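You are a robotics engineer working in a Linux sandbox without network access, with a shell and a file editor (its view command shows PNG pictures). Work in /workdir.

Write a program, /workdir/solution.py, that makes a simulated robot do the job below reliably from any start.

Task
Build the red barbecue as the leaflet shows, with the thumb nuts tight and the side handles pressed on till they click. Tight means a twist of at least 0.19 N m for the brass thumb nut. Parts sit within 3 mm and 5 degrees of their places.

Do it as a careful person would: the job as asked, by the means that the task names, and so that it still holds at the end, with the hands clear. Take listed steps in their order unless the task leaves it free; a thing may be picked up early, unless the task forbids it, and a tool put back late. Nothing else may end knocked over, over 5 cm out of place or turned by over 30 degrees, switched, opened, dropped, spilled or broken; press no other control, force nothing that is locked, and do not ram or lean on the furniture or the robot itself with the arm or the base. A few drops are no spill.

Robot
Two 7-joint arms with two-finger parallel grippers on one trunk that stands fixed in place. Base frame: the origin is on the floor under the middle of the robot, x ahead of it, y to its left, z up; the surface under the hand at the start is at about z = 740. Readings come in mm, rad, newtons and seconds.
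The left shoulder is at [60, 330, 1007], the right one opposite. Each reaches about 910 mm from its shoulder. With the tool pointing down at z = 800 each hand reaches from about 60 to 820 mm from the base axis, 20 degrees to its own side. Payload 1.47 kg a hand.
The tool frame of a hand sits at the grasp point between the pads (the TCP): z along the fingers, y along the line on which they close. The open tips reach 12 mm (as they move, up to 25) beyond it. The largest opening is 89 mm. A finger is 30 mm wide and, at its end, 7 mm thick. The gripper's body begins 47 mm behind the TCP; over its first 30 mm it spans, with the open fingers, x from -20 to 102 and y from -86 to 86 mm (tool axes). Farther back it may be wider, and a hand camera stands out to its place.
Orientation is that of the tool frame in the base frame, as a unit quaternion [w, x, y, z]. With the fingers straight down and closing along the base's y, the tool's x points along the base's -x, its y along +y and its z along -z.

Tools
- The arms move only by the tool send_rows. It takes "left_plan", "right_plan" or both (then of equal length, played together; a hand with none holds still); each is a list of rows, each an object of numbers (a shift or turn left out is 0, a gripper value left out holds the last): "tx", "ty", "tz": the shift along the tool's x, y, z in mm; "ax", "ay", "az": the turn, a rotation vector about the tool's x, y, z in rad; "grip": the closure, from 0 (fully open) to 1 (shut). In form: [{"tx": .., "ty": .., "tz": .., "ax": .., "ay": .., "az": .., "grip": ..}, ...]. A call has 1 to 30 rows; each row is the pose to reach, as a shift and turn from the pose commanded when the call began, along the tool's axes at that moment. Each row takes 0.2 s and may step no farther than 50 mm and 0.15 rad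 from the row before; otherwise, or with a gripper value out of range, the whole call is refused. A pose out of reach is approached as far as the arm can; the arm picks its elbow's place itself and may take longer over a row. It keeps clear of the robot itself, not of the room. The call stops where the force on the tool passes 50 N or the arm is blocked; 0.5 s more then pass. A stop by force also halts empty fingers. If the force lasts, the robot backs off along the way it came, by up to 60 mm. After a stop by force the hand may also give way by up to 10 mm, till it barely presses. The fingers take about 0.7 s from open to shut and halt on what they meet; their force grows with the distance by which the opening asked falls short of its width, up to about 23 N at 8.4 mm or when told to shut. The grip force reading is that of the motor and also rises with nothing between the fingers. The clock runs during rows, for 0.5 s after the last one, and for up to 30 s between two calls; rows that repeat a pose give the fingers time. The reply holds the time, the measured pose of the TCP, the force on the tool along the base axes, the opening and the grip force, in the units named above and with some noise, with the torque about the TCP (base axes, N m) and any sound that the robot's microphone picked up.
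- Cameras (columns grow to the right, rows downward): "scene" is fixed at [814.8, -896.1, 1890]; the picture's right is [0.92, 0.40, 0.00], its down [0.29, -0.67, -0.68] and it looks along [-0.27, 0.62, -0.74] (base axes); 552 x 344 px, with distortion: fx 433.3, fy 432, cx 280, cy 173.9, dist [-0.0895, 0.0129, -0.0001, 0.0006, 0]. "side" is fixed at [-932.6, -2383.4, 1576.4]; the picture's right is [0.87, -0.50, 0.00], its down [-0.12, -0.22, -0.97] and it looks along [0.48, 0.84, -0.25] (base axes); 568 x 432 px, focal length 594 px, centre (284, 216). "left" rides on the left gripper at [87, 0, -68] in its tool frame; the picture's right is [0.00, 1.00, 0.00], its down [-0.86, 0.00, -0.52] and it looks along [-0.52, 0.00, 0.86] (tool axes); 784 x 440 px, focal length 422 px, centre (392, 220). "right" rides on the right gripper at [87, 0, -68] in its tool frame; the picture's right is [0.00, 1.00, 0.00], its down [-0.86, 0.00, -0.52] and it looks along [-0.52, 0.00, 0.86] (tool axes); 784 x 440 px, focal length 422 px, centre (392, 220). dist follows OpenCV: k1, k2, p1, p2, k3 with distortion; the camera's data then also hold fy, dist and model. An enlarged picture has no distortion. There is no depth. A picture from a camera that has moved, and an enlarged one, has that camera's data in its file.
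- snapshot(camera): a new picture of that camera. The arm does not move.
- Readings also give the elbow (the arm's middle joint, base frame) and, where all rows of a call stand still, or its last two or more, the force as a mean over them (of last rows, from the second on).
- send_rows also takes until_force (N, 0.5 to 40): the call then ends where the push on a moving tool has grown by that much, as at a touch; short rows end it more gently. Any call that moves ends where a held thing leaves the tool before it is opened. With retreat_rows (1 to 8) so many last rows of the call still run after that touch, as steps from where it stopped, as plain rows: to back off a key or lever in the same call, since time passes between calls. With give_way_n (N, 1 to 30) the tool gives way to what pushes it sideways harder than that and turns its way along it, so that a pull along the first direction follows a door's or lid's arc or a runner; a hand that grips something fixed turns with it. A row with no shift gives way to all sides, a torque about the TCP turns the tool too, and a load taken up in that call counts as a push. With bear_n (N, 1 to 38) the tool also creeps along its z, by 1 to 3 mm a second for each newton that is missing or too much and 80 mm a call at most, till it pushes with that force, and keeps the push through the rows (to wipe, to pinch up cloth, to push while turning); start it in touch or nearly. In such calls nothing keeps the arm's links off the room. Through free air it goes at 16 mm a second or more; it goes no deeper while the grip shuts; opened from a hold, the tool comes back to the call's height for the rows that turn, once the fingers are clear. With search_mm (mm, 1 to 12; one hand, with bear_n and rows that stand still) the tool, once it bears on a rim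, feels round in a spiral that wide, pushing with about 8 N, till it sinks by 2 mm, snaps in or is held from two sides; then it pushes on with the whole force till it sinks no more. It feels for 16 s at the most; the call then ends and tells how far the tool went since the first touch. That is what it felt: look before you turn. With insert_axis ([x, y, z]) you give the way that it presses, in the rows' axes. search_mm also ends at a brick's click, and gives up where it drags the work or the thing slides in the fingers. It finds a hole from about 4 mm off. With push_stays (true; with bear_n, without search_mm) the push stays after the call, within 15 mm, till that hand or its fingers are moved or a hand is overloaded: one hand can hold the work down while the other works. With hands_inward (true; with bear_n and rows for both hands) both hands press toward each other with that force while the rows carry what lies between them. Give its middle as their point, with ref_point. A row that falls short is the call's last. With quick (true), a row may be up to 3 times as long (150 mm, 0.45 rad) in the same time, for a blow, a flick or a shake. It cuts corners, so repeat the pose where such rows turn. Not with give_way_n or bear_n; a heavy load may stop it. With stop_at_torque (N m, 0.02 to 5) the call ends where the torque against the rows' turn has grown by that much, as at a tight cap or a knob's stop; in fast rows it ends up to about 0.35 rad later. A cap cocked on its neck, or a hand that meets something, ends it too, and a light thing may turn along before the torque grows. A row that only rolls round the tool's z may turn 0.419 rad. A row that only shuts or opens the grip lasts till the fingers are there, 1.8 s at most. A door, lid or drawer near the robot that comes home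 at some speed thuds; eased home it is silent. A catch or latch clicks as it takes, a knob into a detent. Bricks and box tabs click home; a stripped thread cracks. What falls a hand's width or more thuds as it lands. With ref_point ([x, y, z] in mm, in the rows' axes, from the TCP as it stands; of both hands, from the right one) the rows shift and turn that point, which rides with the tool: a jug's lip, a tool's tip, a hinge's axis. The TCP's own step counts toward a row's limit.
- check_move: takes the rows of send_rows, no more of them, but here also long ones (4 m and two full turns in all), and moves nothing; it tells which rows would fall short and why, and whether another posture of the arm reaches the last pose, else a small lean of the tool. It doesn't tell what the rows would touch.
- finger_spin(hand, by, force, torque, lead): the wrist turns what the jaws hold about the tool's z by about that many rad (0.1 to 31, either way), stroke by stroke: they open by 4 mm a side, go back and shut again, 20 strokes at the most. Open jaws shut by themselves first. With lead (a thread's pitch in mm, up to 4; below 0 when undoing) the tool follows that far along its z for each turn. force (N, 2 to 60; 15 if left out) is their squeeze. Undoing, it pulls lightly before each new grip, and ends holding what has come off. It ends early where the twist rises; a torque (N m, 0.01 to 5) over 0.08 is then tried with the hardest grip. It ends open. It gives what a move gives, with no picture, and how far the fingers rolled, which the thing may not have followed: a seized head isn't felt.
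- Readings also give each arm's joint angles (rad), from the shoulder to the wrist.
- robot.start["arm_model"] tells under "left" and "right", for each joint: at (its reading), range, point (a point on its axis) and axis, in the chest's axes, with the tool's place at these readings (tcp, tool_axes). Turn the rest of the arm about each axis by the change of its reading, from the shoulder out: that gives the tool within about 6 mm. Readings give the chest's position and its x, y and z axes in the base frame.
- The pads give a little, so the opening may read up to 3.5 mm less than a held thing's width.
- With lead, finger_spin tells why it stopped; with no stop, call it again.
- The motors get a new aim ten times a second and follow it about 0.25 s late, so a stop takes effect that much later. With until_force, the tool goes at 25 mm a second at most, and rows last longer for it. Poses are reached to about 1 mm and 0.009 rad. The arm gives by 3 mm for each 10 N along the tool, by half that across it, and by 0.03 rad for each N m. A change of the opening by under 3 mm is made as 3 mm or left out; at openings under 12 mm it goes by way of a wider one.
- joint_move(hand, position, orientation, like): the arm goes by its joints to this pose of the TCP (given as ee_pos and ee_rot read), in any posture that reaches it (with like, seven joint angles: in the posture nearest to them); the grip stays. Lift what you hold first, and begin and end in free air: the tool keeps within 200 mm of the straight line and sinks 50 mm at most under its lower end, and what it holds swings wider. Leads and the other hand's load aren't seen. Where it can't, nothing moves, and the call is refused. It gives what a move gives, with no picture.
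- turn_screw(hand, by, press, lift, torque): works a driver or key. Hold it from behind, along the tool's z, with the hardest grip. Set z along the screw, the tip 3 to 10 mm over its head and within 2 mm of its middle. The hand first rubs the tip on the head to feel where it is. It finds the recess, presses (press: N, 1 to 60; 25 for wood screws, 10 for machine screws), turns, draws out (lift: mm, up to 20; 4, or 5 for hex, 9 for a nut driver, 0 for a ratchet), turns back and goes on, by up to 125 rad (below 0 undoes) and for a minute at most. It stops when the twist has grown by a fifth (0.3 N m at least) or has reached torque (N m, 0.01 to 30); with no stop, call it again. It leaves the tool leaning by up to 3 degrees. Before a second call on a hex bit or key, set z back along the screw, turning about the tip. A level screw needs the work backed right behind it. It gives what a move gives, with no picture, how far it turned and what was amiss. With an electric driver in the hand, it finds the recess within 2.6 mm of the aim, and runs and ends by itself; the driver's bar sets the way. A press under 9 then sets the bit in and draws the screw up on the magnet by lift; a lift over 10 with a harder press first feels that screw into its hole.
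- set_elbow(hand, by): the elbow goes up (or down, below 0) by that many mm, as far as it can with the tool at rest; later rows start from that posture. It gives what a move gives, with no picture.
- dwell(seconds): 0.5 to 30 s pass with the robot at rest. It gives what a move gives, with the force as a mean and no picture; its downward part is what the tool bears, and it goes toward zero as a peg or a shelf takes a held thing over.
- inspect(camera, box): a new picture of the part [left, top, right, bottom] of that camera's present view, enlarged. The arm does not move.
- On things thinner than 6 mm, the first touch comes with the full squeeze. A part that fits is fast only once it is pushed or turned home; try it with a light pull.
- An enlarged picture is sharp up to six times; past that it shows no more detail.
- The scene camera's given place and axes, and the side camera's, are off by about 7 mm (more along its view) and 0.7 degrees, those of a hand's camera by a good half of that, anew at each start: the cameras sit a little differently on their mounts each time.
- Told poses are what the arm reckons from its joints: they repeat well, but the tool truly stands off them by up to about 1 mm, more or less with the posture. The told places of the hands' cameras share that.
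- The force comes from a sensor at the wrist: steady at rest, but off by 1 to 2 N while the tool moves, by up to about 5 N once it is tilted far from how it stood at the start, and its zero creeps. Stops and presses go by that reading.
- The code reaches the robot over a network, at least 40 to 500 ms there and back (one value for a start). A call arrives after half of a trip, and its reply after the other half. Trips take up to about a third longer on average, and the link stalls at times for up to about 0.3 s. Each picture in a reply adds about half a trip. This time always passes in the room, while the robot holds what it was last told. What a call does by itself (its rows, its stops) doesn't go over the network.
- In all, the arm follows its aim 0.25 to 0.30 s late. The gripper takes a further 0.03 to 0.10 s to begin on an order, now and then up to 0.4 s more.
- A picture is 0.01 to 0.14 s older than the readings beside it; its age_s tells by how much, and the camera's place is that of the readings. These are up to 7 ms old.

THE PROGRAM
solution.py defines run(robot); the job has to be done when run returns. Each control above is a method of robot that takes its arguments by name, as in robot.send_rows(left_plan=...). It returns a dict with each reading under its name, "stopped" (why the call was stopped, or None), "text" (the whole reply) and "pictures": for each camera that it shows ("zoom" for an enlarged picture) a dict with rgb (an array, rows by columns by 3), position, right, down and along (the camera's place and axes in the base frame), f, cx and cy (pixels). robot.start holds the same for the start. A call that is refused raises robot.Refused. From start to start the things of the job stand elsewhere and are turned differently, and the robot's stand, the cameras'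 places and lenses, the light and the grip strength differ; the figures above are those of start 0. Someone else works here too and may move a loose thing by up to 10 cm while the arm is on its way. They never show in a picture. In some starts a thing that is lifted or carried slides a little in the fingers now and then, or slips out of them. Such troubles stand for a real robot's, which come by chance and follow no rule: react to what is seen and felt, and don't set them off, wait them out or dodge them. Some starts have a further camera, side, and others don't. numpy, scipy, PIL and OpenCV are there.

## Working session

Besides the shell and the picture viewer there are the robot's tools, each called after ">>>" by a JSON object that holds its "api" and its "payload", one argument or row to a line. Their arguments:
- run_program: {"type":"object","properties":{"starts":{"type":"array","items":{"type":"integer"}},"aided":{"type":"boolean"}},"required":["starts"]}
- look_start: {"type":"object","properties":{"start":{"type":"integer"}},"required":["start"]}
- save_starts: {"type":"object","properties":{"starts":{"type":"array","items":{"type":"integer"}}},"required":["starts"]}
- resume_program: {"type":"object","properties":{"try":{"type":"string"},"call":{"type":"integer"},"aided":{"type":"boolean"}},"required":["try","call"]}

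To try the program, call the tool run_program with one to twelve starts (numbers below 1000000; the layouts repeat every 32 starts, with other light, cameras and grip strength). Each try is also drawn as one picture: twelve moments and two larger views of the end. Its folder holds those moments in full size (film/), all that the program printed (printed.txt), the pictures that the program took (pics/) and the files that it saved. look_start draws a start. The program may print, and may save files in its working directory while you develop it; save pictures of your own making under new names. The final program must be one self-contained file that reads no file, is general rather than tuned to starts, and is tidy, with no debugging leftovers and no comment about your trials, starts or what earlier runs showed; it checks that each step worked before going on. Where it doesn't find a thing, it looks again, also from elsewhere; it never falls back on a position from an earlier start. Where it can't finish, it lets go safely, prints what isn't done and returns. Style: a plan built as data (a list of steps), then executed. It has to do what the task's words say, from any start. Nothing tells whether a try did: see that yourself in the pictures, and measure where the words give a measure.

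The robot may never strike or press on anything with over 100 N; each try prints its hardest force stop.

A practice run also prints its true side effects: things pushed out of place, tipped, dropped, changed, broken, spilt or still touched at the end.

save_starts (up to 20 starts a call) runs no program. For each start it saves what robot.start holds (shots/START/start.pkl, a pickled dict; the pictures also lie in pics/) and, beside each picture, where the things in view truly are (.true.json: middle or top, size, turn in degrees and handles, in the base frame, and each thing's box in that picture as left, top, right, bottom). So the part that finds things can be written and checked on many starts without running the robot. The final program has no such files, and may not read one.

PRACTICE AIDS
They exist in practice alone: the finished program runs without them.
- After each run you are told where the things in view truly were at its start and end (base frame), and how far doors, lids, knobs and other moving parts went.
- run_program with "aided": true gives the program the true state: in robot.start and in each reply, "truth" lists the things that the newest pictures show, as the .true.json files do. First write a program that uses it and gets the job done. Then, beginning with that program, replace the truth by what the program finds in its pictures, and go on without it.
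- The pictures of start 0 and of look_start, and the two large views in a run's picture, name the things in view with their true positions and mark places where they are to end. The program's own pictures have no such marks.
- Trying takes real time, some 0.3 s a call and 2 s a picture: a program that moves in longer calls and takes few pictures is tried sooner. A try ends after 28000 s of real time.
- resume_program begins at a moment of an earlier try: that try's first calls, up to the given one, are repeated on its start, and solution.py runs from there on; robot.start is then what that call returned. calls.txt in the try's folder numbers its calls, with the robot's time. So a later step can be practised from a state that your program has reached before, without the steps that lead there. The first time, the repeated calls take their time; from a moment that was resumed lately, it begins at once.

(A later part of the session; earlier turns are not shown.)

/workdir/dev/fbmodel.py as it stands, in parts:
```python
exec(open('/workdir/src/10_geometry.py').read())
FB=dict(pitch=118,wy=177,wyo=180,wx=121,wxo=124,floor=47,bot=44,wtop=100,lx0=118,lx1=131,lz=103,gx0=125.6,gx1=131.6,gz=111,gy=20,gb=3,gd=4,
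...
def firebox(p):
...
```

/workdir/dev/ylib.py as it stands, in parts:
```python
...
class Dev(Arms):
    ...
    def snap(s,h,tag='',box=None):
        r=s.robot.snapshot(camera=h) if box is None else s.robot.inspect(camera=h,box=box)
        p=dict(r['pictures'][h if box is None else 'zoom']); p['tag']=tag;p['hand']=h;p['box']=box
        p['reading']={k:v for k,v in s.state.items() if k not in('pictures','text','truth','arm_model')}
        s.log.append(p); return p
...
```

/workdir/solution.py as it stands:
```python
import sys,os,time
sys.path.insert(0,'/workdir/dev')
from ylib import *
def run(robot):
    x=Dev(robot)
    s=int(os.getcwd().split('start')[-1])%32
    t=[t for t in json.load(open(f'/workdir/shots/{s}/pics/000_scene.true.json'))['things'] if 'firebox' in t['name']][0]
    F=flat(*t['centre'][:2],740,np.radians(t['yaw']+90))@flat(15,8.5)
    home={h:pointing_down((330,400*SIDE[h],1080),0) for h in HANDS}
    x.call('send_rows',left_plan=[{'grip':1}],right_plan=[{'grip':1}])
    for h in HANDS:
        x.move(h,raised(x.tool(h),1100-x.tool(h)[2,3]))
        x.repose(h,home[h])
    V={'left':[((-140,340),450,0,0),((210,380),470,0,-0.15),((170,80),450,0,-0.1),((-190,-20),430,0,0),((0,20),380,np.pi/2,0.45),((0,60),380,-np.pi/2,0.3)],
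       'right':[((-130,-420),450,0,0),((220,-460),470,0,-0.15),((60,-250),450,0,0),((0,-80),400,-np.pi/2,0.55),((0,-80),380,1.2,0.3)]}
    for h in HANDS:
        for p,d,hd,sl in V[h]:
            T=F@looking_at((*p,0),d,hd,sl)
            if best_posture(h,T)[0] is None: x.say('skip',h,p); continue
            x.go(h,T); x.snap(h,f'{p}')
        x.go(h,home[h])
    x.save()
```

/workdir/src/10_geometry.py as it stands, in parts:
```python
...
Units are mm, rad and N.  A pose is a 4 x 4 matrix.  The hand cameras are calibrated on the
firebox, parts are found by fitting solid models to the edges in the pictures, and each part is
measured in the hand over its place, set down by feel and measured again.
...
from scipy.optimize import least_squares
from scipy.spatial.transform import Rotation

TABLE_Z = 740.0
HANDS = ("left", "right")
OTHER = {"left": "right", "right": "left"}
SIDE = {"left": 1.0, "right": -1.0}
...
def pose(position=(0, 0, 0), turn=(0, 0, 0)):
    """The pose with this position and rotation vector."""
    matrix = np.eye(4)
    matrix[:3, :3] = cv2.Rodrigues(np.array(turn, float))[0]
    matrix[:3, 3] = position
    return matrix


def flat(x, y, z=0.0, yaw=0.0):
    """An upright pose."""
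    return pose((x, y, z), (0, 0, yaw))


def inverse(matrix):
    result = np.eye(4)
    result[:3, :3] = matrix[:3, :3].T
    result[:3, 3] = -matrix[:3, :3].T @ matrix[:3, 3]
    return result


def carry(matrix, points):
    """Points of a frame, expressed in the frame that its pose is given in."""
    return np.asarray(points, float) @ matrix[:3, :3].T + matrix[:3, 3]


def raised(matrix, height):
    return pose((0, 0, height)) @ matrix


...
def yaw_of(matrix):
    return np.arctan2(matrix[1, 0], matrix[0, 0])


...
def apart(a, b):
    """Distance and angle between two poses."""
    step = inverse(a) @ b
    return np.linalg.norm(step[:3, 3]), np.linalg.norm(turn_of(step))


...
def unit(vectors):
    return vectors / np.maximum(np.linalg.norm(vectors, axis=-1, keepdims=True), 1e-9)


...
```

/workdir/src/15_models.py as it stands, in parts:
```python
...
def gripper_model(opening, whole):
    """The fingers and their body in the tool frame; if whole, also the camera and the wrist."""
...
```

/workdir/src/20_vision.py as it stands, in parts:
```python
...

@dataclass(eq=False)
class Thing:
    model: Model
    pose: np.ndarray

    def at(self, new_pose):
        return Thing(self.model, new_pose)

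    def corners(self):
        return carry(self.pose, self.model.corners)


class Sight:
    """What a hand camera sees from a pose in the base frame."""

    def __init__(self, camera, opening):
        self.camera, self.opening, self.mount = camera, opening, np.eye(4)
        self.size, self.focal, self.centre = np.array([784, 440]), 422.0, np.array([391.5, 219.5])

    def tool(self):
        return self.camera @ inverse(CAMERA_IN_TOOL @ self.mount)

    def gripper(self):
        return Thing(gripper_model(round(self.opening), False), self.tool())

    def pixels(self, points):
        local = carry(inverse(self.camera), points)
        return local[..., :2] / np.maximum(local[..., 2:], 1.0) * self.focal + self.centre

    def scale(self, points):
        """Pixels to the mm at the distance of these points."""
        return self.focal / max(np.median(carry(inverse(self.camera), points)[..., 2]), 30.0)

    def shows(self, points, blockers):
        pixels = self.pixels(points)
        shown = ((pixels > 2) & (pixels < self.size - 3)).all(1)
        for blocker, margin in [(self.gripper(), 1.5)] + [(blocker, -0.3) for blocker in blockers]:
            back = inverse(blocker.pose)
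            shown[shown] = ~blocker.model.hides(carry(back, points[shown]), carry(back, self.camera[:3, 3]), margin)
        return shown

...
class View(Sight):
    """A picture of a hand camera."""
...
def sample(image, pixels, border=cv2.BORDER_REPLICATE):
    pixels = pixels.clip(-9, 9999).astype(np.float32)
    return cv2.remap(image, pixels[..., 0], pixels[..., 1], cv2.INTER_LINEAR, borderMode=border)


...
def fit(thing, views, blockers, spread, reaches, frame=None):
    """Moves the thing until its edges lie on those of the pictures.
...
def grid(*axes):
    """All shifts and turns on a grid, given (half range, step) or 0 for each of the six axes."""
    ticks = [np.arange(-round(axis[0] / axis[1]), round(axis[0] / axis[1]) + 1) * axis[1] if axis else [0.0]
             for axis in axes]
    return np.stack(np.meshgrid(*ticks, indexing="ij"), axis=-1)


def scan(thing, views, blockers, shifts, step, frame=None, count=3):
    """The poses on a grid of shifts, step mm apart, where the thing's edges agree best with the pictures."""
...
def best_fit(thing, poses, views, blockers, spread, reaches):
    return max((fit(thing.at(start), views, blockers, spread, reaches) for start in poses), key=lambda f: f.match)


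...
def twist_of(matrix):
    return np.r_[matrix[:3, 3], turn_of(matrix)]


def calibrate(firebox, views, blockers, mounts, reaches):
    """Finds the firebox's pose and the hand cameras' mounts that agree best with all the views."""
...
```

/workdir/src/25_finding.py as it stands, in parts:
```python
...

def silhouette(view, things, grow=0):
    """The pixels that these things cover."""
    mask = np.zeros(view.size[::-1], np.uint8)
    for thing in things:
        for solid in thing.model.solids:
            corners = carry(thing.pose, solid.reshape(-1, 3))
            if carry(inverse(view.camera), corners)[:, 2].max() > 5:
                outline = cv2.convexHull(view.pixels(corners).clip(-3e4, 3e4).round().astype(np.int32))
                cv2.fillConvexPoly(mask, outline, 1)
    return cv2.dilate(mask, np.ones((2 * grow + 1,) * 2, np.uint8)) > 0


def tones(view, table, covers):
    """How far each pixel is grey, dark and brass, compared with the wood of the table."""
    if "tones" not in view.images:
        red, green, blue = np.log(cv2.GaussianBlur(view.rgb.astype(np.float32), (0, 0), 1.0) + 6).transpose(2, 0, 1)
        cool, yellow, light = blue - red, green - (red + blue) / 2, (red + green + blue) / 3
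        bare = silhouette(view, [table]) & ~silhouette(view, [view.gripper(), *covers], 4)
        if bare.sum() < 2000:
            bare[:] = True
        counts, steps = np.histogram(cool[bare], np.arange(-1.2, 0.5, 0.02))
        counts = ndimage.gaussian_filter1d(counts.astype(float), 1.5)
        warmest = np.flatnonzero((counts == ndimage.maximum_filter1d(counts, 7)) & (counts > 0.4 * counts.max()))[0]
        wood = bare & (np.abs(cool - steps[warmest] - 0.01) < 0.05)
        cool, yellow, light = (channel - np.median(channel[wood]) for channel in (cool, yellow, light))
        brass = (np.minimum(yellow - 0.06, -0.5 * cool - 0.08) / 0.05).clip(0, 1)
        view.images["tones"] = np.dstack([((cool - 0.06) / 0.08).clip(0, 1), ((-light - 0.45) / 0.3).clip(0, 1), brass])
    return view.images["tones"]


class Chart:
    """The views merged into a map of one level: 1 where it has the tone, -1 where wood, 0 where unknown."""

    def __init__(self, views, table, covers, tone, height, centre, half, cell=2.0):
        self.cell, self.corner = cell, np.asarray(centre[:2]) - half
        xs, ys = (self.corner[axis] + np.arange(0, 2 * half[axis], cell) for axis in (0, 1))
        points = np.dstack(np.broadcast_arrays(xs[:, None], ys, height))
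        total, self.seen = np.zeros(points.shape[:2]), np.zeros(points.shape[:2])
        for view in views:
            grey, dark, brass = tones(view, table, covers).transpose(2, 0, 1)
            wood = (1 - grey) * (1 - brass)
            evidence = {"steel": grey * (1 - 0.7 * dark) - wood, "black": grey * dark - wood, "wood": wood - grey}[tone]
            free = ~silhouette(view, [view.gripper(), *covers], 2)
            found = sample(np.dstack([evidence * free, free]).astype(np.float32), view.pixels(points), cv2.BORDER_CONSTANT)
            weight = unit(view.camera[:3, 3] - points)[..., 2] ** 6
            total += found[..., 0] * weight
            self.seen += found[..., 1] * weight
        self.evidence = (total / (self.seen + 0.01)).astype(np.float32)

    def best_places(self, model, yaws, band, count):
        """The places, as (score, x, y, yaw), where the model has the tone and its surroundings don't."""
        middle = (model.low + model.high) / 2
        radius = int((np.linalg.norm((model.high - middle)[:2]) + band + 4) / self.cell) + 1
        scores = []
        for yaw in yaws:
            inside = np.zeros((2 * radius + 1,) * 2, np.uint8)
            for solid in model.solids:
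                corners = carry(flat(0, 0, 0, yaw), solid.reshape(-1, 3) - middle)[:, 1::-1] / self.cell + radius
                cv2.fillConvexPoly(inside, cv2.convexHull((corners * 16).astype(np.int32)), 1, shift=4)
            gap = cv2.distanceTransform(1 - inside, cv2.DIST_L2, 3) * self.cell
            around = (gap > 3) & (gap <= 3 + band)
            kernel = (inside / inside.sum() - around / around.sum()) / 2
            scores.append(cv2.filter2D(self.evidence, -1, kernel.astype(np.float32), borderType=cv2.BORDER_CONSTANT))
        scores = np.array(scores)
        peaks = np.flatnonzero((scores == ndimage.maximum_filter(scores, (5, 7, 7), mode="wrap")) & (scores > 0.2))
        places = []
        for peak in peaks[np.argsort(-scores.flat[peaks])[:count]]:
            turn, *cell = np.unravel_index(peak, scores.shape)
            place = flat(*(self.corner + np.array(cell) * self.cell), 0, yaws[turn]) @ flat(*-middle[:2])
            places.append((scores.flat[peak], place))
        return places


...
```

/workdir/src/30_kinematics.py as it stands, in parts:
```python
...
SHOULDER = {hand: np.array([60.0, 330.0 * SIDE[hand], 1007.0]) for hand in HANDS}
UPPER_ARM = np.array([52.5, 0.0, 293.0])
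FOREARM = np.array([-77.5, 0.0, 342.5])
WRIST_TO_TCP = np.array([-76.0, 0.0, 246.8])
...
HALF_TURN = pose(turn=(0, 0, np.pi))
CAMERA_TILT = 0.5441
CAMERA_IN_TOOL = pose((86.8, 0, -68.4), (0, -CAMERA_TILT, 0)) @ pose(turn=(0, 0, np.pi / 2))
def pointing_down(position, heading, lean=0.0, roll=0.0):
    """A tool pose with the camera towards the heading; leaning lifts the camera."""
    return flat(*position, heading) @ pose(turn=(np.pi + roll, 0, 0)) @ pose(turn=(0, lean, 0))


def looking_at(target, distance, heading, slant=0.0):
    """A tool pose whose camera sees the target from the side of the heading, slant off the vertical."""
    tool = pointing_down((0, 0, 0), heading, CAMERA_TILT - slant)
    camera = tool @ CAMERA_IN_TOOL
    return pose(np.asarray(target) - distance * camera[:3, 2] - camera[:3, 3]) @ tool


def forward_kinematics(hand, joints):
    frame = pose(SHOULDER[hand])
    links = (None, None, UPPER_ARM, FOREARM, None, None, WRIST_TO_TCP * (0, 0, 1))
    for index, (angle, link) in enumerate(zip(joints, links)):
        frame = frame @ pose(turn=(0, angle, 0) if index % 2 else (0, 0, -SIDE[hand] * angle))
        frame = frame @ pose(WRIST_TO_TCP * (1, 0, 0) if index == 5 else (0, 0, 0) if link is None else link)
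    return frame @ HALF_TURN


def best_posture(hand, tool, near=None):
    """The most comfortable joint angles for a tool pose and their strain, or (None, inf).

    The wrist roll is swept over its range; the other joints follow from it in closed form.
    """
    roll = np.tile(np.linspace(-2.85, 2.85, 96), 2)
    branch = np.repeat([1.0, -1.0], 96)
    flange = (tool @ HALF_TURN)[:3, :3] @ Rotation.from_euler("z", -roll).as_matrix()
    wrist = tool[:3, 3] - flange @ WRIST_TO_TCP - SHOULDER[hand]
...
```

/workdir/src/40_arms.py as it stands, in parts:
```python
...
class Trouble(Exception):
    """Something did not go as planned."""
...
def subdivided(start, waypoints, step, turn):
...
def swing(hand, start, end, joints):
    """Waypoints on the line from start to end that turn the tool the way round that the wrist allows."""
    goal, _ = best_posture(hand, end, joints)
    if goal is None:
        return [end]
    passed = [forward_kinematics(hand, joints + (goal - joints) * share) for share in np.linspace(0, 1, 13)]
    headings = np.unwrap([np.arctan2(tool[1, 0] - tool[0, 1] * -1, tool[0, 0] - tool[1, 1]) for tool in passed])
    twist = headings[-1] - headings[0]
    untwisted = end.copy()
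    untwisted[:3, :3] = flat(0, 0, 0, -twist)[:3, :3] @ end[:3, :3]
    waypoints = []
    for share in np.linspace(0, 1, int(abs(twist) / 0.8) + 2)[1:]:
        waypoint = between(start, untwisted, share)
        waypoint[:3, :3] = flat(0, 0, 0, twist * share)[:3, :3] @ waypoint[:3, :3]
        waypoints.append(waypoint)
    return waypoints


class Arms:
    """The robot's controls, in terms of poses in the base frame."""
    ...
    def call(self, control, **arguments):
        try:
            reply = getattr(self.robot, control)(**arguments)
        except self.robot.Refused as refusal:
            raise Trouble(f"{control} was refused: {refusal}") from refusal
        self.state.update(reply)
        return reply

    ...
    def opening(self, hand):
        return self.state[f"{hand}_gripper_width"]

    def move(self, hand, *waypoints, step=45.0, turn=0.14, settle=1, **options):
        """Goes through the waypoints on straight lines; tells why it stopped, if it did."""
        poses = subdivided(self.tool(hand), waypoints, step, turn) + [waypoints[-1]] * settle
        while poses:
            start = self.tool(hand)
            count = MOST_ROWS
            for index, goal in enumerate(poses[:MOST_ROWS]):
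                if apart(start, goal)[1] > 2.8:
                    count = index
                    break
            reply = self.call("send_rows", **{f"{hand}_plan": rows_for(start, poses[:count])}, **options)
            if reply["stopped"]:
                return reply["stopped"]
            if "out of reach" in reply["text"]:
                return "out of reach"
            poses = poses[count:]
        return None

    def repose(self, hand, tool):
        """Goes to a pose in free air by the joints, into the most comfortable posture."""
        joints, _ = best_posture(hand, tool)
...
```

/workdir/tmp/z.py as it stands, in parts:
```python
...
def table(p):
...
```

```bash
cd /workdir && df -h . | tail -1; du -sh runs; ls runs/005_start0/pics | head -20 | tr '\n' ' '; head -8 runs/005_start0/calls.txt | cut -c1-200
python3 - <<'E'
s=open('/workdir/src/25_finding.py').read()
a=s.index('def silhouette('); b=s.index('def tones(')
s=s[:a]+'''def silhouette(view, things, grow=0):
    """The pixels that these things cover."""
    mask = np.zeros(view.size[::-1], np.uint8)
    for thing in things:
        key = (id(thing.model), (inverse(view.camera) @ thing.pose).round(3).tobytes())
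        if key not in view.images:
            solids = [carry(thing.pose, solid.reshape(-1, 3)) for solid in thing.model.solids]
            view.images[key] = [cv2.convexHull(view.pixels(corners).clip(-3e4, 3e4).round().astype(np.int32))
                                for corners in solids if carry(inverse(view.camera), corners)[:, 2].max() > 5]
        for outline in view.images[key]:
            cv2.fillConvexPoly(mask, outline, 1)
    return cv2.dilate(mask, np.ones((2 * grow + 1,) * 2, np.uint8)) > 0


'''+s[b:]
a=s.index('class Chart:')
s=s[:a]+'''class Chart:
    """The views merged into a map of one level: 1 where it has the tone, -1 where wood, 0 where unknown."""

    def __init__(self, views, table, covers, tone, height, centre, half, cell=2.0):
        self.cell, self.corner = cell, np.asarray(centre[:2]) - half
        xs, ys = (self.corner[axis] + np.arange(0, 2 * half[axis], cell) for axis in (0, 1))
        self.points = np.dstack(np.broadcast_arrays(xs[:, None], ys, height))
        total, self.seen = np.zeros(self.points.shape[:2]), np.zeros(self.points.shape[:2])
        for view in views:
            grey, dark, brass = tones(view, table, covers).transpose(2, 0, 1)
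            wood = (1 - grey) * (1 - brass)
            evidence = {"steel": grey * (1 - 0.7 * dark) - wood, "black": grey * dark - wood, "brass": 2 * brass - 1,
                        "wood": wood - grey}[tone]
            free = ~silhouette(view, [view.gripper(), *covers], 2)
            found = sample(np.dstack([evidence * free, free]).astype(np.float32), view.pixels(self.points),
                           cv2.BORDER_CONSTANT)
            rays = view.camera[:3, 3] - self.points
            weight = (rays[..., 2] ** 2 / (rays * rays).sum(2)) ** 3
            total += found[..., 0] * weight
            self.seen += found[..., 1] * weight
        self.evidence = (total / (self.seen + 0.01)).astype(np.float32)

    def best_places(self, model, yaws, band, count):
        """The scores and level poses where the model has the tone and the band around it doesn't."""
        middle = (model.low + model.high) / 2
        radius = int((np.linalg.norm((model.high - middle)[:2]) + band + 4) / self.cell) + 1
        scores = []
        for yaw in yaws:
            inside = np.zeros((2 * radius + 1,) * 2, np.uint8)
            for solid in model.solids:
                corners = carry(flat(0, 0, 0, yaw), solid.reshape(-1, 3) - middle)[:, 1::-1] / self.cell + radius
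                cv2.fillConvexPoly(inside, cv2.convexHull((corners * 16).astype(np.int32)), 1, shift=4)
            gap = cv2.distanceTransform(1 - inside, cv2.DIST_L2, 3) * self.cell
            within, around = (cv2.filter2D(self.evidence, -1, np.float32(zone / zone.sum()), borderType=cv2.BORDER_CONSTANT)
                              for zone in (inside, (gap > 3) & (gap <= 3 + band)))
            scores.append(np.minimum(within - around, 4 * within + 0.5) / 2)
        scores = np.array(scores)
        peaks = np.flatnonzero((scores == ndimage.maximum_filter(scores, (5, 7, 7), mode="wrap")) & (scores > 0.3))
        places = []
        for peak in peaks[np.argsort(-scores.flat[peaks])[:count]]:
            turn, *cell = np.unravel_index(peak, scores.shape)
            place = flat(*(self.corner + np.array(cell) * self.cell), TABLE_Z, yaws[turn]) @ flat(*-middle[:2])
            places.append((scores.flat[peak], place))
        return places


ON_TABLE = np.array([5.0, 5.0, 0.5, 0.004, 0.004, 0.08])


def find_lying(kind, count, views, table, covers, centre, half):
    """The poses of up to so many parts of this kind that rest on the table, the surest first."""
    model = kind.model
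    chart = Chart(views, table, covers, kind.tone, TABLE_Z + (kind.seen_at or 0.6 * model.high[2]), centre, half)
    length = model.high[0] - model.low[0]
    yaws = np.arange(0, 2 * np.pi / kind.turns, np.pi / max(24, length // 6)) if kind.turns else [0.0]
    spread = ON_TABLE * (1, 1, 1, 1, 1, kind.turns > 0)
    fits = [(score, fit(Thing(model, place), views, covers, spread, (4, 2, 1)))
            for score, place in chart.best_places(model, yaws, 6, 3 * count + 1)]
    found = []
    for score, result in sorted(fits, key=lambda pair: -pair[0] * pair[1].match ** 2):
        thing = Thing(model, result.pose)
        if result.match > 0.35 and score * result.match > 0.2 and clearance(thing, found, 1.0) >= 1.0:
            found.append(thing)
    return [thing.pose for thing in found[:count]]
'''
open('/workdir/src/25_finding.py','w').write(s)
s=open('/workdir/src/20_vision.py').read()
a=s.index('@dataclass(eq=False)\nclass Thing'); b=s.index('class Sight:')
s=s[:a]+s[b:]
open('/workdir/src/20_vision.py','w').write(s)
open('/workdir/src/10_geometry.py','a').write('''

@dataclass(eq=False)
class Thing:
    """A model at a pose."""
    model: Model
    pose: np.ndarray

    def at(self, new_pose):
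        return Thing(self.model, new_pose)

    def middle(self):
        return carry(self.pose, (self.model.low + self.model.high) / 2)

    def probes(self):
        return carry(self.pose, self.model.probes)

    def distance(self, points, enough):
        """How near these points come, if nearer than enough."""
        points = carry(inverse(self.pose), points)
        points = points[((points > self.model.low - enough) & (points < self.model.high + enough)).all(1)]
        return min(self.model.distance(points).min(), enough) if len(points) else enough


def clearance(thing, others, enough):
    """The smallest gap between the thing and the others, if smaller than enough."""
    probes = thing.probes()
    for other in others:
        sizes = np.linalg.norm(thing.model.high - thing.model.low) + np.linalg.norm(other.model.high - other.model.low)
        if np.linalg.norm(thing.middle() - other.middle()) < sizes / 2 + enough:
            enough = min(other.distance(probes, enough), thing.distance(other.probes(), enough))
    return enough
''')
s=open('/workdir/src/30_kinematics.py').read()
s=s.replace('''    """A tool pose whose camera sees the target from the side of the heading, slant off the vertical."""
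    tool = pointing_down((0, 0, 0), heading, CAMERA_TILT - slant)
    camera = tool @ CAMERA_IN_TOOL
    return pose(np.asarray(target) - distance * camera[:3, 2] - camera[:3, 3]) @ tool
''','''    """A tool pose whose camera sees the target clear of the fingers, from the side of the heading."""
    tool = pointing_down((0, 0, 0), heading, CAMERA_TILT - 0.16 - slant)
    eye = np.array([np.sin(slant) * np.cos(heading), np.sin(slant) * np.sin(heading), np.cos(slant)]) * distance
    return pose(target + eye - (tool @ CAMERA_IN_TOOL)[:3, 3]) @ tool
''')
a=s.index('def forward_kinematics('); b=s.index('def best_posture(')
s=s[:a]+'''def joint_frames(hand, joints):
    """The frames behind the seven joints; the last one is the tool's."""
    frames, frame = [], pose(SHOULDER[hand])
    links = ((0, 0, 0), (0, 0, 0), UPPER_ARM, FOREARM, (0, 0, 0), WRIST_TO_TCP * (1, 0, 0), WRIST_TO_TCP * (0, 0, 1))
    for index, (angle, link) in enumerate(zip(joints, links)):
        frame = frame @ pose(turn=(0, angle, 0) if index % 2 else (0, 0, -SIDE[hand] * angle)) @ pose(link)
        frames.append(frame)
    return frames[:-1] + [frame @ HALF_TURN]


def limb_points(hand, joints):
    """Points along the middle of the arm, from the elbow to the flange."""
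    frames = joint_frames(hand, joints)
    return np.vstack([np.linspace(frames[2][:3, 3], frames[3][:3, 3], 7), frames[5][:3, 3],
                      carry(frames[6], (0, 0, -160))])


'''+s[b:]
open('/workdir/src/30_kinematics.py','w').write(s)
s=open('/workdir/src/40_arms.py').read()
s=s.replace('''    passed = [forward_kinematics(hand, joints + (goal - joints) * share) for share in np.linspace(0, 1, 13)]
    headings = np.unwrap([np.arctan2(tool[1, 0] - tool[0, 1] * -1, tool[0, 0] - tool[1, 1]) for tool in passed])
''','''    passed = [joint_frames(hand, step)[-1] for step in np.linspace(joints, goal, 13)]
    headings = np.unwrap([np.arctan2(tool[1, 0] + tool[0, 1], tool[0, 0] - tool[1, 1]) for tool in passed])
''')
open('/workdir/src/40_arms.py','w').write(s)
E
cat > src/50_bench.py <<'E'


# ---------------------------------------------------------------------------------------------
# Getting about and looking
# ---------------------------------------------------------------------------------------------

HOME = {hand: pointing_down((330, 380 * SIDE[hand], 1080), 0) for hand in HANDS}
HEADINGS = np.arange(12) * np.pi / 6
LIMB_RADIUS = 62.0


@dataclass(eq=False)
class Part(Thing):
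    kind: Kind = None
    place: str = None       # the name of the place that it is mounted in


class Bench(Arms):
    """The arms, and what is known of the things around them."""

    def __init__(self, robot):
        super().__init__(robot)
        self.mounts = {hand: np.eye(4) for hand in HANDS}
        self.held = {}
        self.firebox = self.table = self.leaflet = self.board = None
        self.parts = []
        self.pedestals = [Thing(PEDESTAL, flat(*SHOULDER[hand][:2], TABLE_Z)) for hand in HANDS]

    def things(self, *without):
        """All that stands on the table, as far as it is known."""
        known = [self.firebox, self.firebox and Thing(KNOBS, self.firebox.pose), self.leaflet, self.board, *self.parts]
        return [thing for thing in known if thing and thing not in without]

    def obstacles(self, *without):
        room = [Thing(WALL_AND_SHELF, self.table.pose)] if self.table else []
        return self.things(*without) + room + self.pedestals

    def gripper(self, hand, tool=None):
        return Thing(gripper_model(round(self.opening(hand)), True), self.tool(hand) if tool is None else tool)

    def room(self, hand, tool, joints, enough):
        """The gap that the arm and its load would keep from the room, if smaller than enough."""
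        load, obstacles = [self.gripper(hand, tool)], self.obstacles()
        if hand in self.held:
            part, in_hand = self.held[hand]
            load.append(part.at(tool @ in_hand))
            obstacles.remove(part)
        for thing in load:
            enough = min(clearance(thing, obstacles, enough), thing.probes()[:, 2].min() - TABLE_Z)
        limb = limb_points(hand, joints)
        return min(enough, *(thing.distance(limb, enough + LIMB_RADIUS) - LIMB_RADIUS for thing in obstacles[:-2]))

    def arm_points(self, hand, tool, joints):
        points = [limb_points(hand, joints), carry(tool, [(0, 0, -90), (70, 0, -80), (0, 0, -25)])]
        if hand in self.held:
            part, in_hand = self.held[hand]
            ends = np.linspace(part.model.low, part.model.high, 5) * (1, 0, 1)
            points.append(carry(tool @ in_hand, ends))
        return np.vstack(points)

    def keeps_off(self, hand, tool, joints, other_poses=()):
        """Whether the arm would keep clear of the other one, where that is and at these poses."""
        other = OTHER[hand]
        stances = [(self.tool(other), self.joints(other))] + [(at, best_posture(other, at)[0]) for at in other_poses]
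        theirs = np.vstack([self.arm_points(other, *stance) for stance in stances if stance[1] is not None])
        return cdist(self.arm_points(hand, tool, joints), theirs).min() > 2 * LIMB_RADIUS + 45

    def route(self, hand, goal):
        """The lowest way up, across and down to the goal that is clear and in reach, or None."""
        start, joints = self.tool(hand), self.joints(hand)
        lowest = min(start[2, 3], goal[2, 3])
        levels = sorted({start[2, 3], goal[2, 3], *np.arange(lowest + 35, 1180, 35)})
        for level, bulge in itertools.product(levels, (0.0, 1.0)):
            ends = [raised(end, max(level - end[2, 3], 0)) for end in (start, goal)]
            across = subdivided(ends[0], swing(hand, *ends, joints), 35, 0.14)
            spokes = np.array([tool[:2, 3] for tool in [ends[0]] + across]) - SHOULDER[hand][:2]
            lengths = np.linalg.norm(spokes, axis=1)
            outward = unit(spokes) * (np.linspace(lengths[0], lengths[-1], len(spokes)) - lengths)[:, None]
            across = [flat(*shift * bulge) @ tool for shift, tool in zip(outward[1:], across)]
            postures = [best_posture(hand, tool, joints)[0] for tool in across]
            if all(posture is not None for posture in postures) and all(
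                    self.room(hand, *stance, 18) >= 18 and self.keeps_off(hand, *stance)
                    for stance in zip(across, postures)):
                return [ends[0]] * 2 * (level > start[2, 3] + 1) + across + [ends[1], goal] * (level > goal[2, 3] + 1)
        return None

    def travel(self, hand, goal):
        """Takes the hand through free air to the goal, and the other hand out of the way if need be."""
        for attempt in range(2):
            route = self.route(hand, goal)
            if route is None and OTHER[hand] not in self.held and apart(self.tool(OTHER[hand]), HOME[OTHER[hand]])[0] > 20:
                self.follow(OTHER[hand], self.route(OTHER[hand], HOME[OTHER[hand]]))
                route = self.route(hand, goal)
            if (route or attempt) and self.follow(hand, route):
                return
            self.follow(hand, self.route(hand, HOME[hand]))
            self.repose(hand, HOME[hand])
        raise Trouble(f"the {hand} arm doesn't reach {goal[:3, 3].round()}")

    def follow(self, hand, route):
        """Follows a route; tells whether the arm reached its end."""
        if route is None:
            raise Trouble(f"the {hand} arm has no clear way")
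        stop = self.move(hand, *route)
        if stop and stop != "out of reach":
            raise Trouble(f"the {hand} arm was stopped on its way: {stop}")
        return stop is None

    def viewpoint(self, hand, target, distances, fault, headings=HEADINGS, other_poses=()):
        """The tool pose for looking at the target whose strain and fault are least, or None."""
        options = []
        for distance, heading, slant in itertools.product(distances, headings, (-0.6, -0.3, 0.0, 0.3, 0.6, 0.9)):
            tool = looking_at(target, distance, heading, slant)
            joints, strain = best_posture(hand, tool, self.joints(hand))
            if joints is not None:
                options.append((strain, tool, joints))
        best, least = None, np.inf
        for strain, tool, joints in sorted(options, key=lambda option: option[0]):
            if strain < least and self.room(hand, tool, joints, 30) >= 30 and (
                    not other_poses or self.keeps_off(hand, tool, joints, other_poses)):
                cost = strain + fault(Sight(tool @ CAMERA_IN_TOOL, self.opening(hand)))
                if cost < least:
                    best, least = tool, cost
        return best, least

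    def snap(self, hand, zoom_on=None):
        """A picture of the hand's camera; enlarged, if points are given that it has to show."""
        if zoom_on is None:
            picture = self.call("snapshot", camera=hand)["pictures"][hand]
        else:
            sight = Sight(self.tool(hand) @ CAMERA_IN_TOOL @ self.mounts[hand], 0)
            pixels = sight.pixels(zoom_on).clip(0, sight.size)
            half = sight.size / 2 * np.clip((np.ptp(pixels, axis=0) / sight.size).max(), 1 / 4, 1)
            middle = ((pixels.min(0) + pixels.max(0)) / 2).clip(half, sight.size - half)
            box = np.r_[middle - half, middle + half].round().astype(int).tolist()
            picture = self.call("inspect", camera=hand, box=box)["pictures"]["zoom"]
        return View(picture, hand, self.opening(hand), self.mounts[hand])

    def look_at(self, hands, points, distances, without=(), earlier=(), headings=HEADINGS):
        """A picture from above that shows as many of the points as can be, from elsewhere than the earlier ones."""
        target, blockers = (points.min(0) + points.max(0)) / 2, self.things(*without)

        def fault(sight):
            ray = unit(sight.camera[:3, 3] - target)
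            repeats = sum(max(0.0, 0.8 - np.linalg.norm(ray - unit(view.camera[:3, 3] - target))) for view in earlier)
            return 4 * (1 - sight.shows(points, blockers).mean()) + 1.5 * (1 - ray[2]) + 2.5 * repeats

        hand, tool, _ = min(((hand, *self.viewpoint(hand, target, distances, fault, headings)) for hand in hands),
                            key=lambda choice: choice[2])
        if tool is None:
            raise Trouble(f"no hand can look at {target.round()}")
        self.travel(hand, tool)
        return self.snap(hand)

    def grip(self, hand, opening):
        self.call("send_rows", **{f"{hand}_plan": [{"grip": float(np.clip(1 - opening / 88.7, 0, 1))}]})

    def find_firebox(self):
        """Looks for the firebox and calibrates both cameras on it; gives the pictures taken."""
        for hand, spot in itertools.product(HANDS, ((560, 90), (520, 230), (560, -60))):
            self.travel(hand, looking_at((*spot, TABLE_Z), 470, 0, -0.1))
            view, guess = self.snap(hand), Thing(FIREBOX, flat(*spot, TABLE_Z))
            poses = scan(guess, [view], [], grid((150, 10), (200, 10), 0, 0, 0, (0.3, 0.05)), 10, count=4)
            found = best_fit(guess, poses, [view], [], (10, 10, 8, 0.01, 0.01, 0.05), (8, 4, 2, 1))
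            if found.match > 0.45:
                self.firebox = Thing(FIREBOX, flat(*found.pose[:2, 3], TABLE_Z, yaw_of(found.pose)))
                break
        else:
            raise Trouble("the firebox isn't to be seen")
        self.leaflet = Thing(LEAFLET, self.firebox.pose @ flat(150, 0))
        self.table = Thing(TABLE, flat(*self.firebox.pose[:2, 3], TABLE_Z))
        views = [view]
        for hand in HANDS:
            for heading in (np.pi / 2, -np.pi / 2):
                points = carry(self.firebox.pose, area((0, 40 * SIDE[hand]), (120, 140), 90))
                views.append(self.look_at([hand], points, (300, 380), [self.firebox],
                                          headings=heading + np.array([-0.4, 0, 0.4])))
            for x, y in SURVEY:
                points = carry(self.table.pose, area((x, y * SIDE[hand]), (130, 600 - y), 0))
                views.append(self.look_at([hand], points, (440,)))
        for reaches in ((6, 3, 1.5), (1.5, 0.7)):
            if calibrate(self.firebox, views, [], self.mounts, reaches) < 6:
                raise Trouble("the cameras could not be calibrated on the firebox")
        return views


SURVEY = ((-220, 310), (30, 380), (270, 360))


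def area(centre, half, z):
    """Points on a level rectangle."""
    axes = [np.linspace(middle - size, middle + size, 9) for middle, size in zip(centre, half)]
    return np.array([(x, y, z) for x in axes[0] for y in axes[1]])
E
sed -i 's/^from scipy.spatial.transform import Rotation/from scipy.spatial.distance import cdist\nfrom scipy.spatial.transform import Rotation/' src/10_geometry.py
cat > dev/hooks.py <<'E'


# ---- development hooks (never part of the final program) ----
import pickle, time, os, json, traceback
np.set_printoptions(suppress=True, linewidth=200, precision=2)
_LOG = open('dev.txt', 'w'); _T0 = time.time(); _N = [0]; _VIEWS = []
def say(*a): print(f'[{_N[0]}]', *a, file=_LOG, flush=True)
def tw(M): return twist_of(M) * [1, 1, 1, 1e3, 1e3, 1e3]
_call = Arms.call
def _logged_call(self, control, **k):
    r = _call(self, control, **k); _N[0] += 1
    if r.get('stopped') or control not in ('send_rows', 'snapshot', 'inspect') or any(w in r['text'] for w in ('reach', 'sound', 'heard')):
        say(control, 'stopped:', r.get('stopped'), '|', ' / '.join(l for l in r['text'].split('\n') if not l.startswith(('left_', 'right_', 'chest', 'time')))[:400])
    return r
Arms.call = _logged_call
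_snap = Bench.snap
def _logged_snap(self, hand, zoom_on=None):
    v = _snap(self, hand, zoom_on); v.n = _N[0]; v.zoom = zoom_on is not None
    _VIEWS.append(dict(n=v.n, hand=hand, zoom=v.zoom, opening=v.opening, told=v.told, focal=v.focal, centre=v.centre)); return v
Bench.snap = _logged_snap
_travel = Bench.travel
def _logged_travel(self, hand, goal):
    t = time.time(); _travel(self, hand, goal); q = best_posture(hand, goal)[0]
    say('travel', hand, goal[:3, 3].round(), 'err', np.round(apart(goal, self.tool(hand)), 3), 'q', self.joints(hand), 'elbow', np.round(self.state[hand + '_elbow']), 'best', None if q is None else limb_points(hand, q)[0].round(), 't=%.0f' % self.state['time'])
Bench.travel = _logged_travel
def save_state(b, **more):
    pickle.dump(dict(views=_VIEWS, mounts=b.mounts, firebox=b.firebox and b.firebox.pose, **more), open('state.pkl', 'wb'))
def start_number(): return int(os.getcwd().split('start')[-1])
def truth_of(s): return json.load(open(f'/workdir/shots/{s % 32}/pics/000_scene.true.json'))['things']
E
cat > build.sh <<'E'
#!/bin/bash
# build.sh            -> clean solution.py
# build.sh dev/x.py   -> solution.py with hooks and an experiment's own run()
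cd /workdir
cat src/*.py > solution.py
if [ -n "$1" ]; then cat dev/hooks.py "$@" >> solution.py; fi
python3 -m py_compile solution.py
E
chmod +x build.sh
cat > dev/x_measure.py <<'E'

def run(robot):
    b = Bench(robot)
    try:
        b.call('send_rows', left_plan=[{'grip': 1}], right_plan=[{'grip': 1}])
        for h in HANDS:
            b.move(h, raised(b.tool(h), max(0, 1100 - b.tool(h)[2, 3]))); b.repose(h, HOME[h])
        views = b.find_firebox(); say('fb', tw(b.firebox.pose), {h: tw(b.mounts[h]) for h in HANDS})
        T = truth_of(start_number()); groups = {}
        def first(name): return np.array([t for t in T if name in t['name']][0]['centre'], float)
        post = first('post')
        targets = [('left', 'handle', np.array([878., 390, 752]), 65), ('left', 'handle2', np.array([738., 500, 752]), 65), ('left', 'grate', first('grate'), 130), ('left', 'channel', first('channel'), 50), ('left', 'rack', first('rack') + (0, 160, 0), 60),
                   ('right', 'burner', first('burner'), 105), ('right', 'tent', first('tent'), 120), ('right', 'cup', first('cup'), 35), ('right', 'post', post, 70), ('right', 'nut', np.array([642., -298, 746]), 20), ('right', 'board', post + (-100, -25, -50), 130)]
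        for h, name, p, r in targets:
            done = []
            for k in range(3):
                pts = area(p[:2], (r * .5, r * .5), p[2])
                def fault(sight):
                    ray = unit(sight.camera[:3, 3] - p)
                    return 4 * (1 - sight.shows(pts, b.things()).mean()) + 3 * abs(ray[2] - (1, .65, .65)[k]) + 3 * sum(max(0, .9 - np.linalg.norm(ray - d)) for d in done)
                tool, _ = b.viewpoint(h, p, (330,), fault)
                if tool is None: continue
                b.travel(h, tool); done.append(unit((tool @ CAMERA_IN_TOOL)[:3, 3] - p))
                v = b.snap(h, np.vstack([p + r * np.eye(3) * (1, 1, .5), p - r * np.eye(3) * (1, 1, .5)])); groups.setdefault(name, []).append(v.n)
        for x in (300, 600):
            b.travel('left', looking_at((x, 600, 900), 350, -np.pi / 2, 1.1)); groups.setdefault('shelf', []).append(b.snap('left').n)
        b.travel('left', looking_at((850, 0, 950), 450, 0, -1.0)); groups['leaflet'] = [b.snap('left').n]
        save_state(b, groups=groups)
    except Exception:
        say(traceback.format_exc()); save_state(b)
E
./build.sh dev/x_measure.py
```

```text
/dev/vda        252G  2.1G   80G   3% /
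434M	runs
000_left.json 000_left.png 000_right.json 000_right.png 000_scene.json 000_scene.png 000_side.json 000_side.png 003_left.json 003_left.png 004_zoom.json 004_zoom.png 005_zoom.json 005_zoom.png 006_zoom.json 006_zoom.png 007_zoom.json 007_zoom.png 010_left.json 010_left.png 1 3.0 s send_rows
2 4.4 s send_rows
3 4.4 s snapshot
4 4.5 s inspect
5 4.6 s inspect
6 4.7 s inspect
7 4.8 s inspect
8 6.9 s send_rows
```

>>> {"api": "run_program", "payload": {
  "starts": [65]
}}

```text
start 65: the program ran to its end; ended at 11 s after 5 calls; force stops 0; side effects: none; picture: runs/008_start65/film.png
truly, at the start (base frame, mm): red firebox middle [591.0, -23.0, 796.0], turned -87.0 degrees; short burner tube middle [368.0, -307.0, 749.0], turned -81.0 degrees; short heat tent middle [588.0, -492.0, 750.0], turned -3.0 degrees; narrow iron grate middle [386.0, 309.0, 746.0], turned -94.0 degrees; short burner tube middle [379.0, -375.0, 749.0], turned -85.0 degrees; short heat tent middle [681.0, -478.0, 750.0], turned -3.0 degrees; narrow iron grate middle [424.0, 467.0, 746.0], turned -90.0 degrees; short burner tube middle [365.0, -451.0, 749.0], turned -82.0 degrees; short heat tent middle [844.0, -482.0, 750.0], turned -47.0 degrees; narrow iron grate middle [635.0, 363.0, 746.0], turned -4.0 degrees; flame channel middle [339.0, 200.0, 747.0], turned 2.0 degrees; rack post middle [494.0, -523.0, 806.0], turned -88.0 degrees; flame channel middle [393.0, -104.0, 747.0], turned -110.0 degrees; rack post middle [496.0, -573.0, 806.0], turned -88.0 degrees; warming rack middle [302.0, -40.0, 748.0], turned -90.0 degrees; grease cup middle [754.0, -315.0, 761.0], turned 99.0 degrees
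truly, at the end (base frame, mm): red firebox middle [591.0, -23.0, 796.0], turned -87.0 degrees; short burner tube middle [368.0, -307.0, 749.0], turned -81.0 degrees; short heat tent middle [588.0, -492.0, 750.0], turned -3.0 degrees; narrow iron grate middle [386.0, 309.0, 746.0], turned -94.0 degrees; short burner tube middle [379.0, -375.0, 749.0], turned -85.0 degrees; short heat tent middle [681.0, -478.0, 750.0], turned -3.0 degrees; narrow iron grate middle [424.0, 467.0, 746.0], turned -90.0 degrees; short burner tube middle [365.0, -451.0, 749.0], turned -82.0 degrees; short heat tent middle [844.0, -482.0, 750.0], turned -47.0 degrees; narrow iron grate middle [635.0, 363.0, 746.0], turned -4.0 degrees; flame channel middle [339.0, 200.0, 747.0], turned 2.0 degrees; rack post middle [494.0, -523.0, 806.0], turned -88.0 degrees; flame channel middle [393.0, -104.0, 747.0], turned -110.0 degrees; rack post middle [496.0, -573.0, 806.0], turned -88.0 degrees; warming rack middle [302.0, -40.0, 748.0], turned -90.0 degrees; grease cup middle [754.0, -315.0, 761.0], turned 99.0 degrees
```

```bash
cd /workdir && cat runs/008_start65/dev.txt | cut -c1-260
```

```text
[3] joint_move stopped: None | 
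[5] joint_move stopped: None | 
[5] Traceback (most recent call last):
  File "solution.py", line 1093, in run
    views = b.find_firebox(); say('fb', tw(b.firebox.pose), {h: tw(b.mounts[h]) for h in HANDS})
  File "solution.py", line 1024, in find_firebox
    self.travel(hand, looking_at((*spot, TABLE_Z), 470, 0, -0.1))
    ~~~~~~~~~~~^^^^^^^^^^^^^^^^^^^^^^^^^^^^^^^^^^^^^^^^^^^^^^^^^^
  File "solution.py", line 1079, in _logged_travel
    t = time.time(); _travel(self, hand, goal); q = best_posture(hand, goal)[0]
                     ~~~~~~~^^^^^^^^^^^^^^^^^^
  File "solution.py", line 953, in travel
    route = self.route(hand, goal)
  File "solution.py", line 944, in route
    if all(posture is not None for posture in postures) and all(
                                                            ~~~^
            self.room(hand, *stance, 18) >= 18 and self.keeps_off(hand, *stance)
            ^^^^^^^^^^^^^^^^^^^^^^^^^^^^^^^^^^^^^^^^^^^^^^^^^^^^^^^^^^^^^^^^^^^^
            for stance in zip(across, postures)):
            ^^^^^^^^^^^^^^^^^^^^^^^^^^^^^^^^^^^^
  File "solution.py", line 945, in <genexpr>
    self.room(hand, *stance, 18) >= 18 and self.keeps_off(hand, *stance)
    ~~~~~~~~~^^^^^^^^^^^^^^^^^^^
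  File "solution.py", line 914, in room
    return min(enough, *(thing.distance(limb, enough + LIMB_RADIUS) - LIMB_RADIUS for thing in obstacles[:-2]))
TypeError: 'int' object is not iterable
```

```bash
cd /workdir && python3 - <<'E'
s=open('src/50_bench.py').read()
s=s.replace("return min(enough, *(thing.distance(limb, enough + LIMB_RADIUS) - LIMB_RADIUS for thing in obstacles[:-2]))","""return min([enough] + [thing.distance(limb, enough + LIMB_RADIUS) - LIMB_RADIUS
                               for thing in obstacles if thing not in self.pedestals])""")
open('src/50_bench.py','w').write(s)
E
./build.sh dev/x_measure.py
```

```text
(no output)
```

>>> {"api": "run_program", "payload": {
  "starts": [65]
}}

```text
start 65: the program ran to its end; ended at 11 s after 5 calls; force stops 0; side effects: none; picture: runs/009_start65/film.png
truly, at the start (base frame, mm): red firebox middle [591.0, -23.0, 796.0], turned -87.0 degrees; short burner tube middle [368.0, -307.0, 749.0], turned -81.0 degrees; short heat tent middle [588.0, -492.0, 750.0], turned -3.0 degrees; narrow iron grate middle [386.0, 309.0, 746.0], turned -94.0 degrees; short burner tube middle [379.0, -375.0, 749.0], turned -85.0 degrees; short heat tent middle [681.0, -478.0, 750.0], turned -3.0 degrees; narrow iron grate middle [424.0, 467.0, 746.0], turned -90.0 degrees; short burner tube middle [365.0, -451.0, 749.0], turned -82.0 degrees; short heat tent middle [844.0, -482.0, 750.0], turned -47.0 degrees; narrow iron grate middle [635.0, 363.0, 746.0], turned -4.0 degrees; flame channel middle [339.0, 200.0, 747.0], turned 2.0 degrees; rack post middle [494.0, -523.0, 806.0], turned -88.0 degrees; flame channel middle [393.0, -104.0, 747.0], turned -110.0 degrees; rack post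 middle [496.0, -573.0, 806.0], turned -88.0 degrees; warming rack middle [302.0, -40.0, 748.0], turned -90.0 degrees; grease cup middle [754.0, -315.0, 761.0], turned 99.0 degrees
truly, at the end (base frame, mm): red firebox middle [591.0, -23.0, 796.0], turned -87.0 degrees; short burner tube middle [368.0, -307.0, 749.0], turned -81.0 degrees; short heat tent middle [588.0, -492.0, 750.0], turned -3.0 degrees; narrow iron grate middle [386.0, 309.0, 746.0], turned -94.0 degrees; short burner tube middle [379.0, -375.0, 749.0], turned -85.0 degrees; short heat tent middle [681.0, -478.0, 750.0], turned -3.0 degrees; narrow iron grate middle [424.0, 467.0, 746.0], turned -90.0 degrees; short burner tube middle [365.0, -451.0, 749.0], turned -82.0 degrees; short heat tent middle [844.0, -482.0, 750.0], turned -47.0 degrees; narrow iron grate middle [635.0, 363.0, 746.0], turned -4.0 degrees; flame channel middle [339.0, 200.0, 747.0], turned 2.0 degrees; rack post middle [494.0, -523.0, 806.0], turned -88.0 degrees; flame channel middle [393.0, -104.0, 747.0], turned -110.0 degrees; rack post middle [496.0, -573.0, 806.0], turned -88.0 degrees; warming rack middle [302.0, -40.0, 748.0], turned -90.0 degrees; grease cup middle [754.0, -315.0, 761.0], turned 99.0 degrees
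```

```bash
cd /workdir && cat runs/009_start65/dev.txt | cut -c1-200 | head -70
```

```text
[3] joint_move stopped: None | 
[5] joint_move stopped: None | 
[5] Traceback (most recent call last):
  File "solution.py", line 1094, in run
    views = b.find_firebox(); say('fb', tw(b.firebox.pose), {h: tw(b.mounts[h]) for h in HANDS})
  File "solution.py", line 1025, in find_firebox
    self.travel(hand, looking_at((*spot, TABLE_Z), 470, 0, -0.1))
    ~~~~~~~~~~~^^^^^^^^^^^^^^^^^^^^^^^^^^^^^^^^^^^^^^^^^^^^^^^^^^
  File "solution.py", line 1080, in _logged_travel
    t = time.time(); _travel(self, hand, goal); q = best_posture(hand, goal)[0]
                     ~~~~~~~^^^^^^^^^^^^^^^^^^
  File "solution.py", line 954, in travel
    route = self.route(hand, goal)
  File "solution.py", line 948, in route
    return [ends[0]] * 2 * (level > start[2, 3] + 1) + across + [ends[1], goal] * (level > goal[2, 3] + 1)
           ~~~~~~~~~~~~~~^~~~~~~~~~~~~~~~~~~~~~~~~~~
TypeError: can't multiply sequence by non-int of type 'numpy.bool'
```

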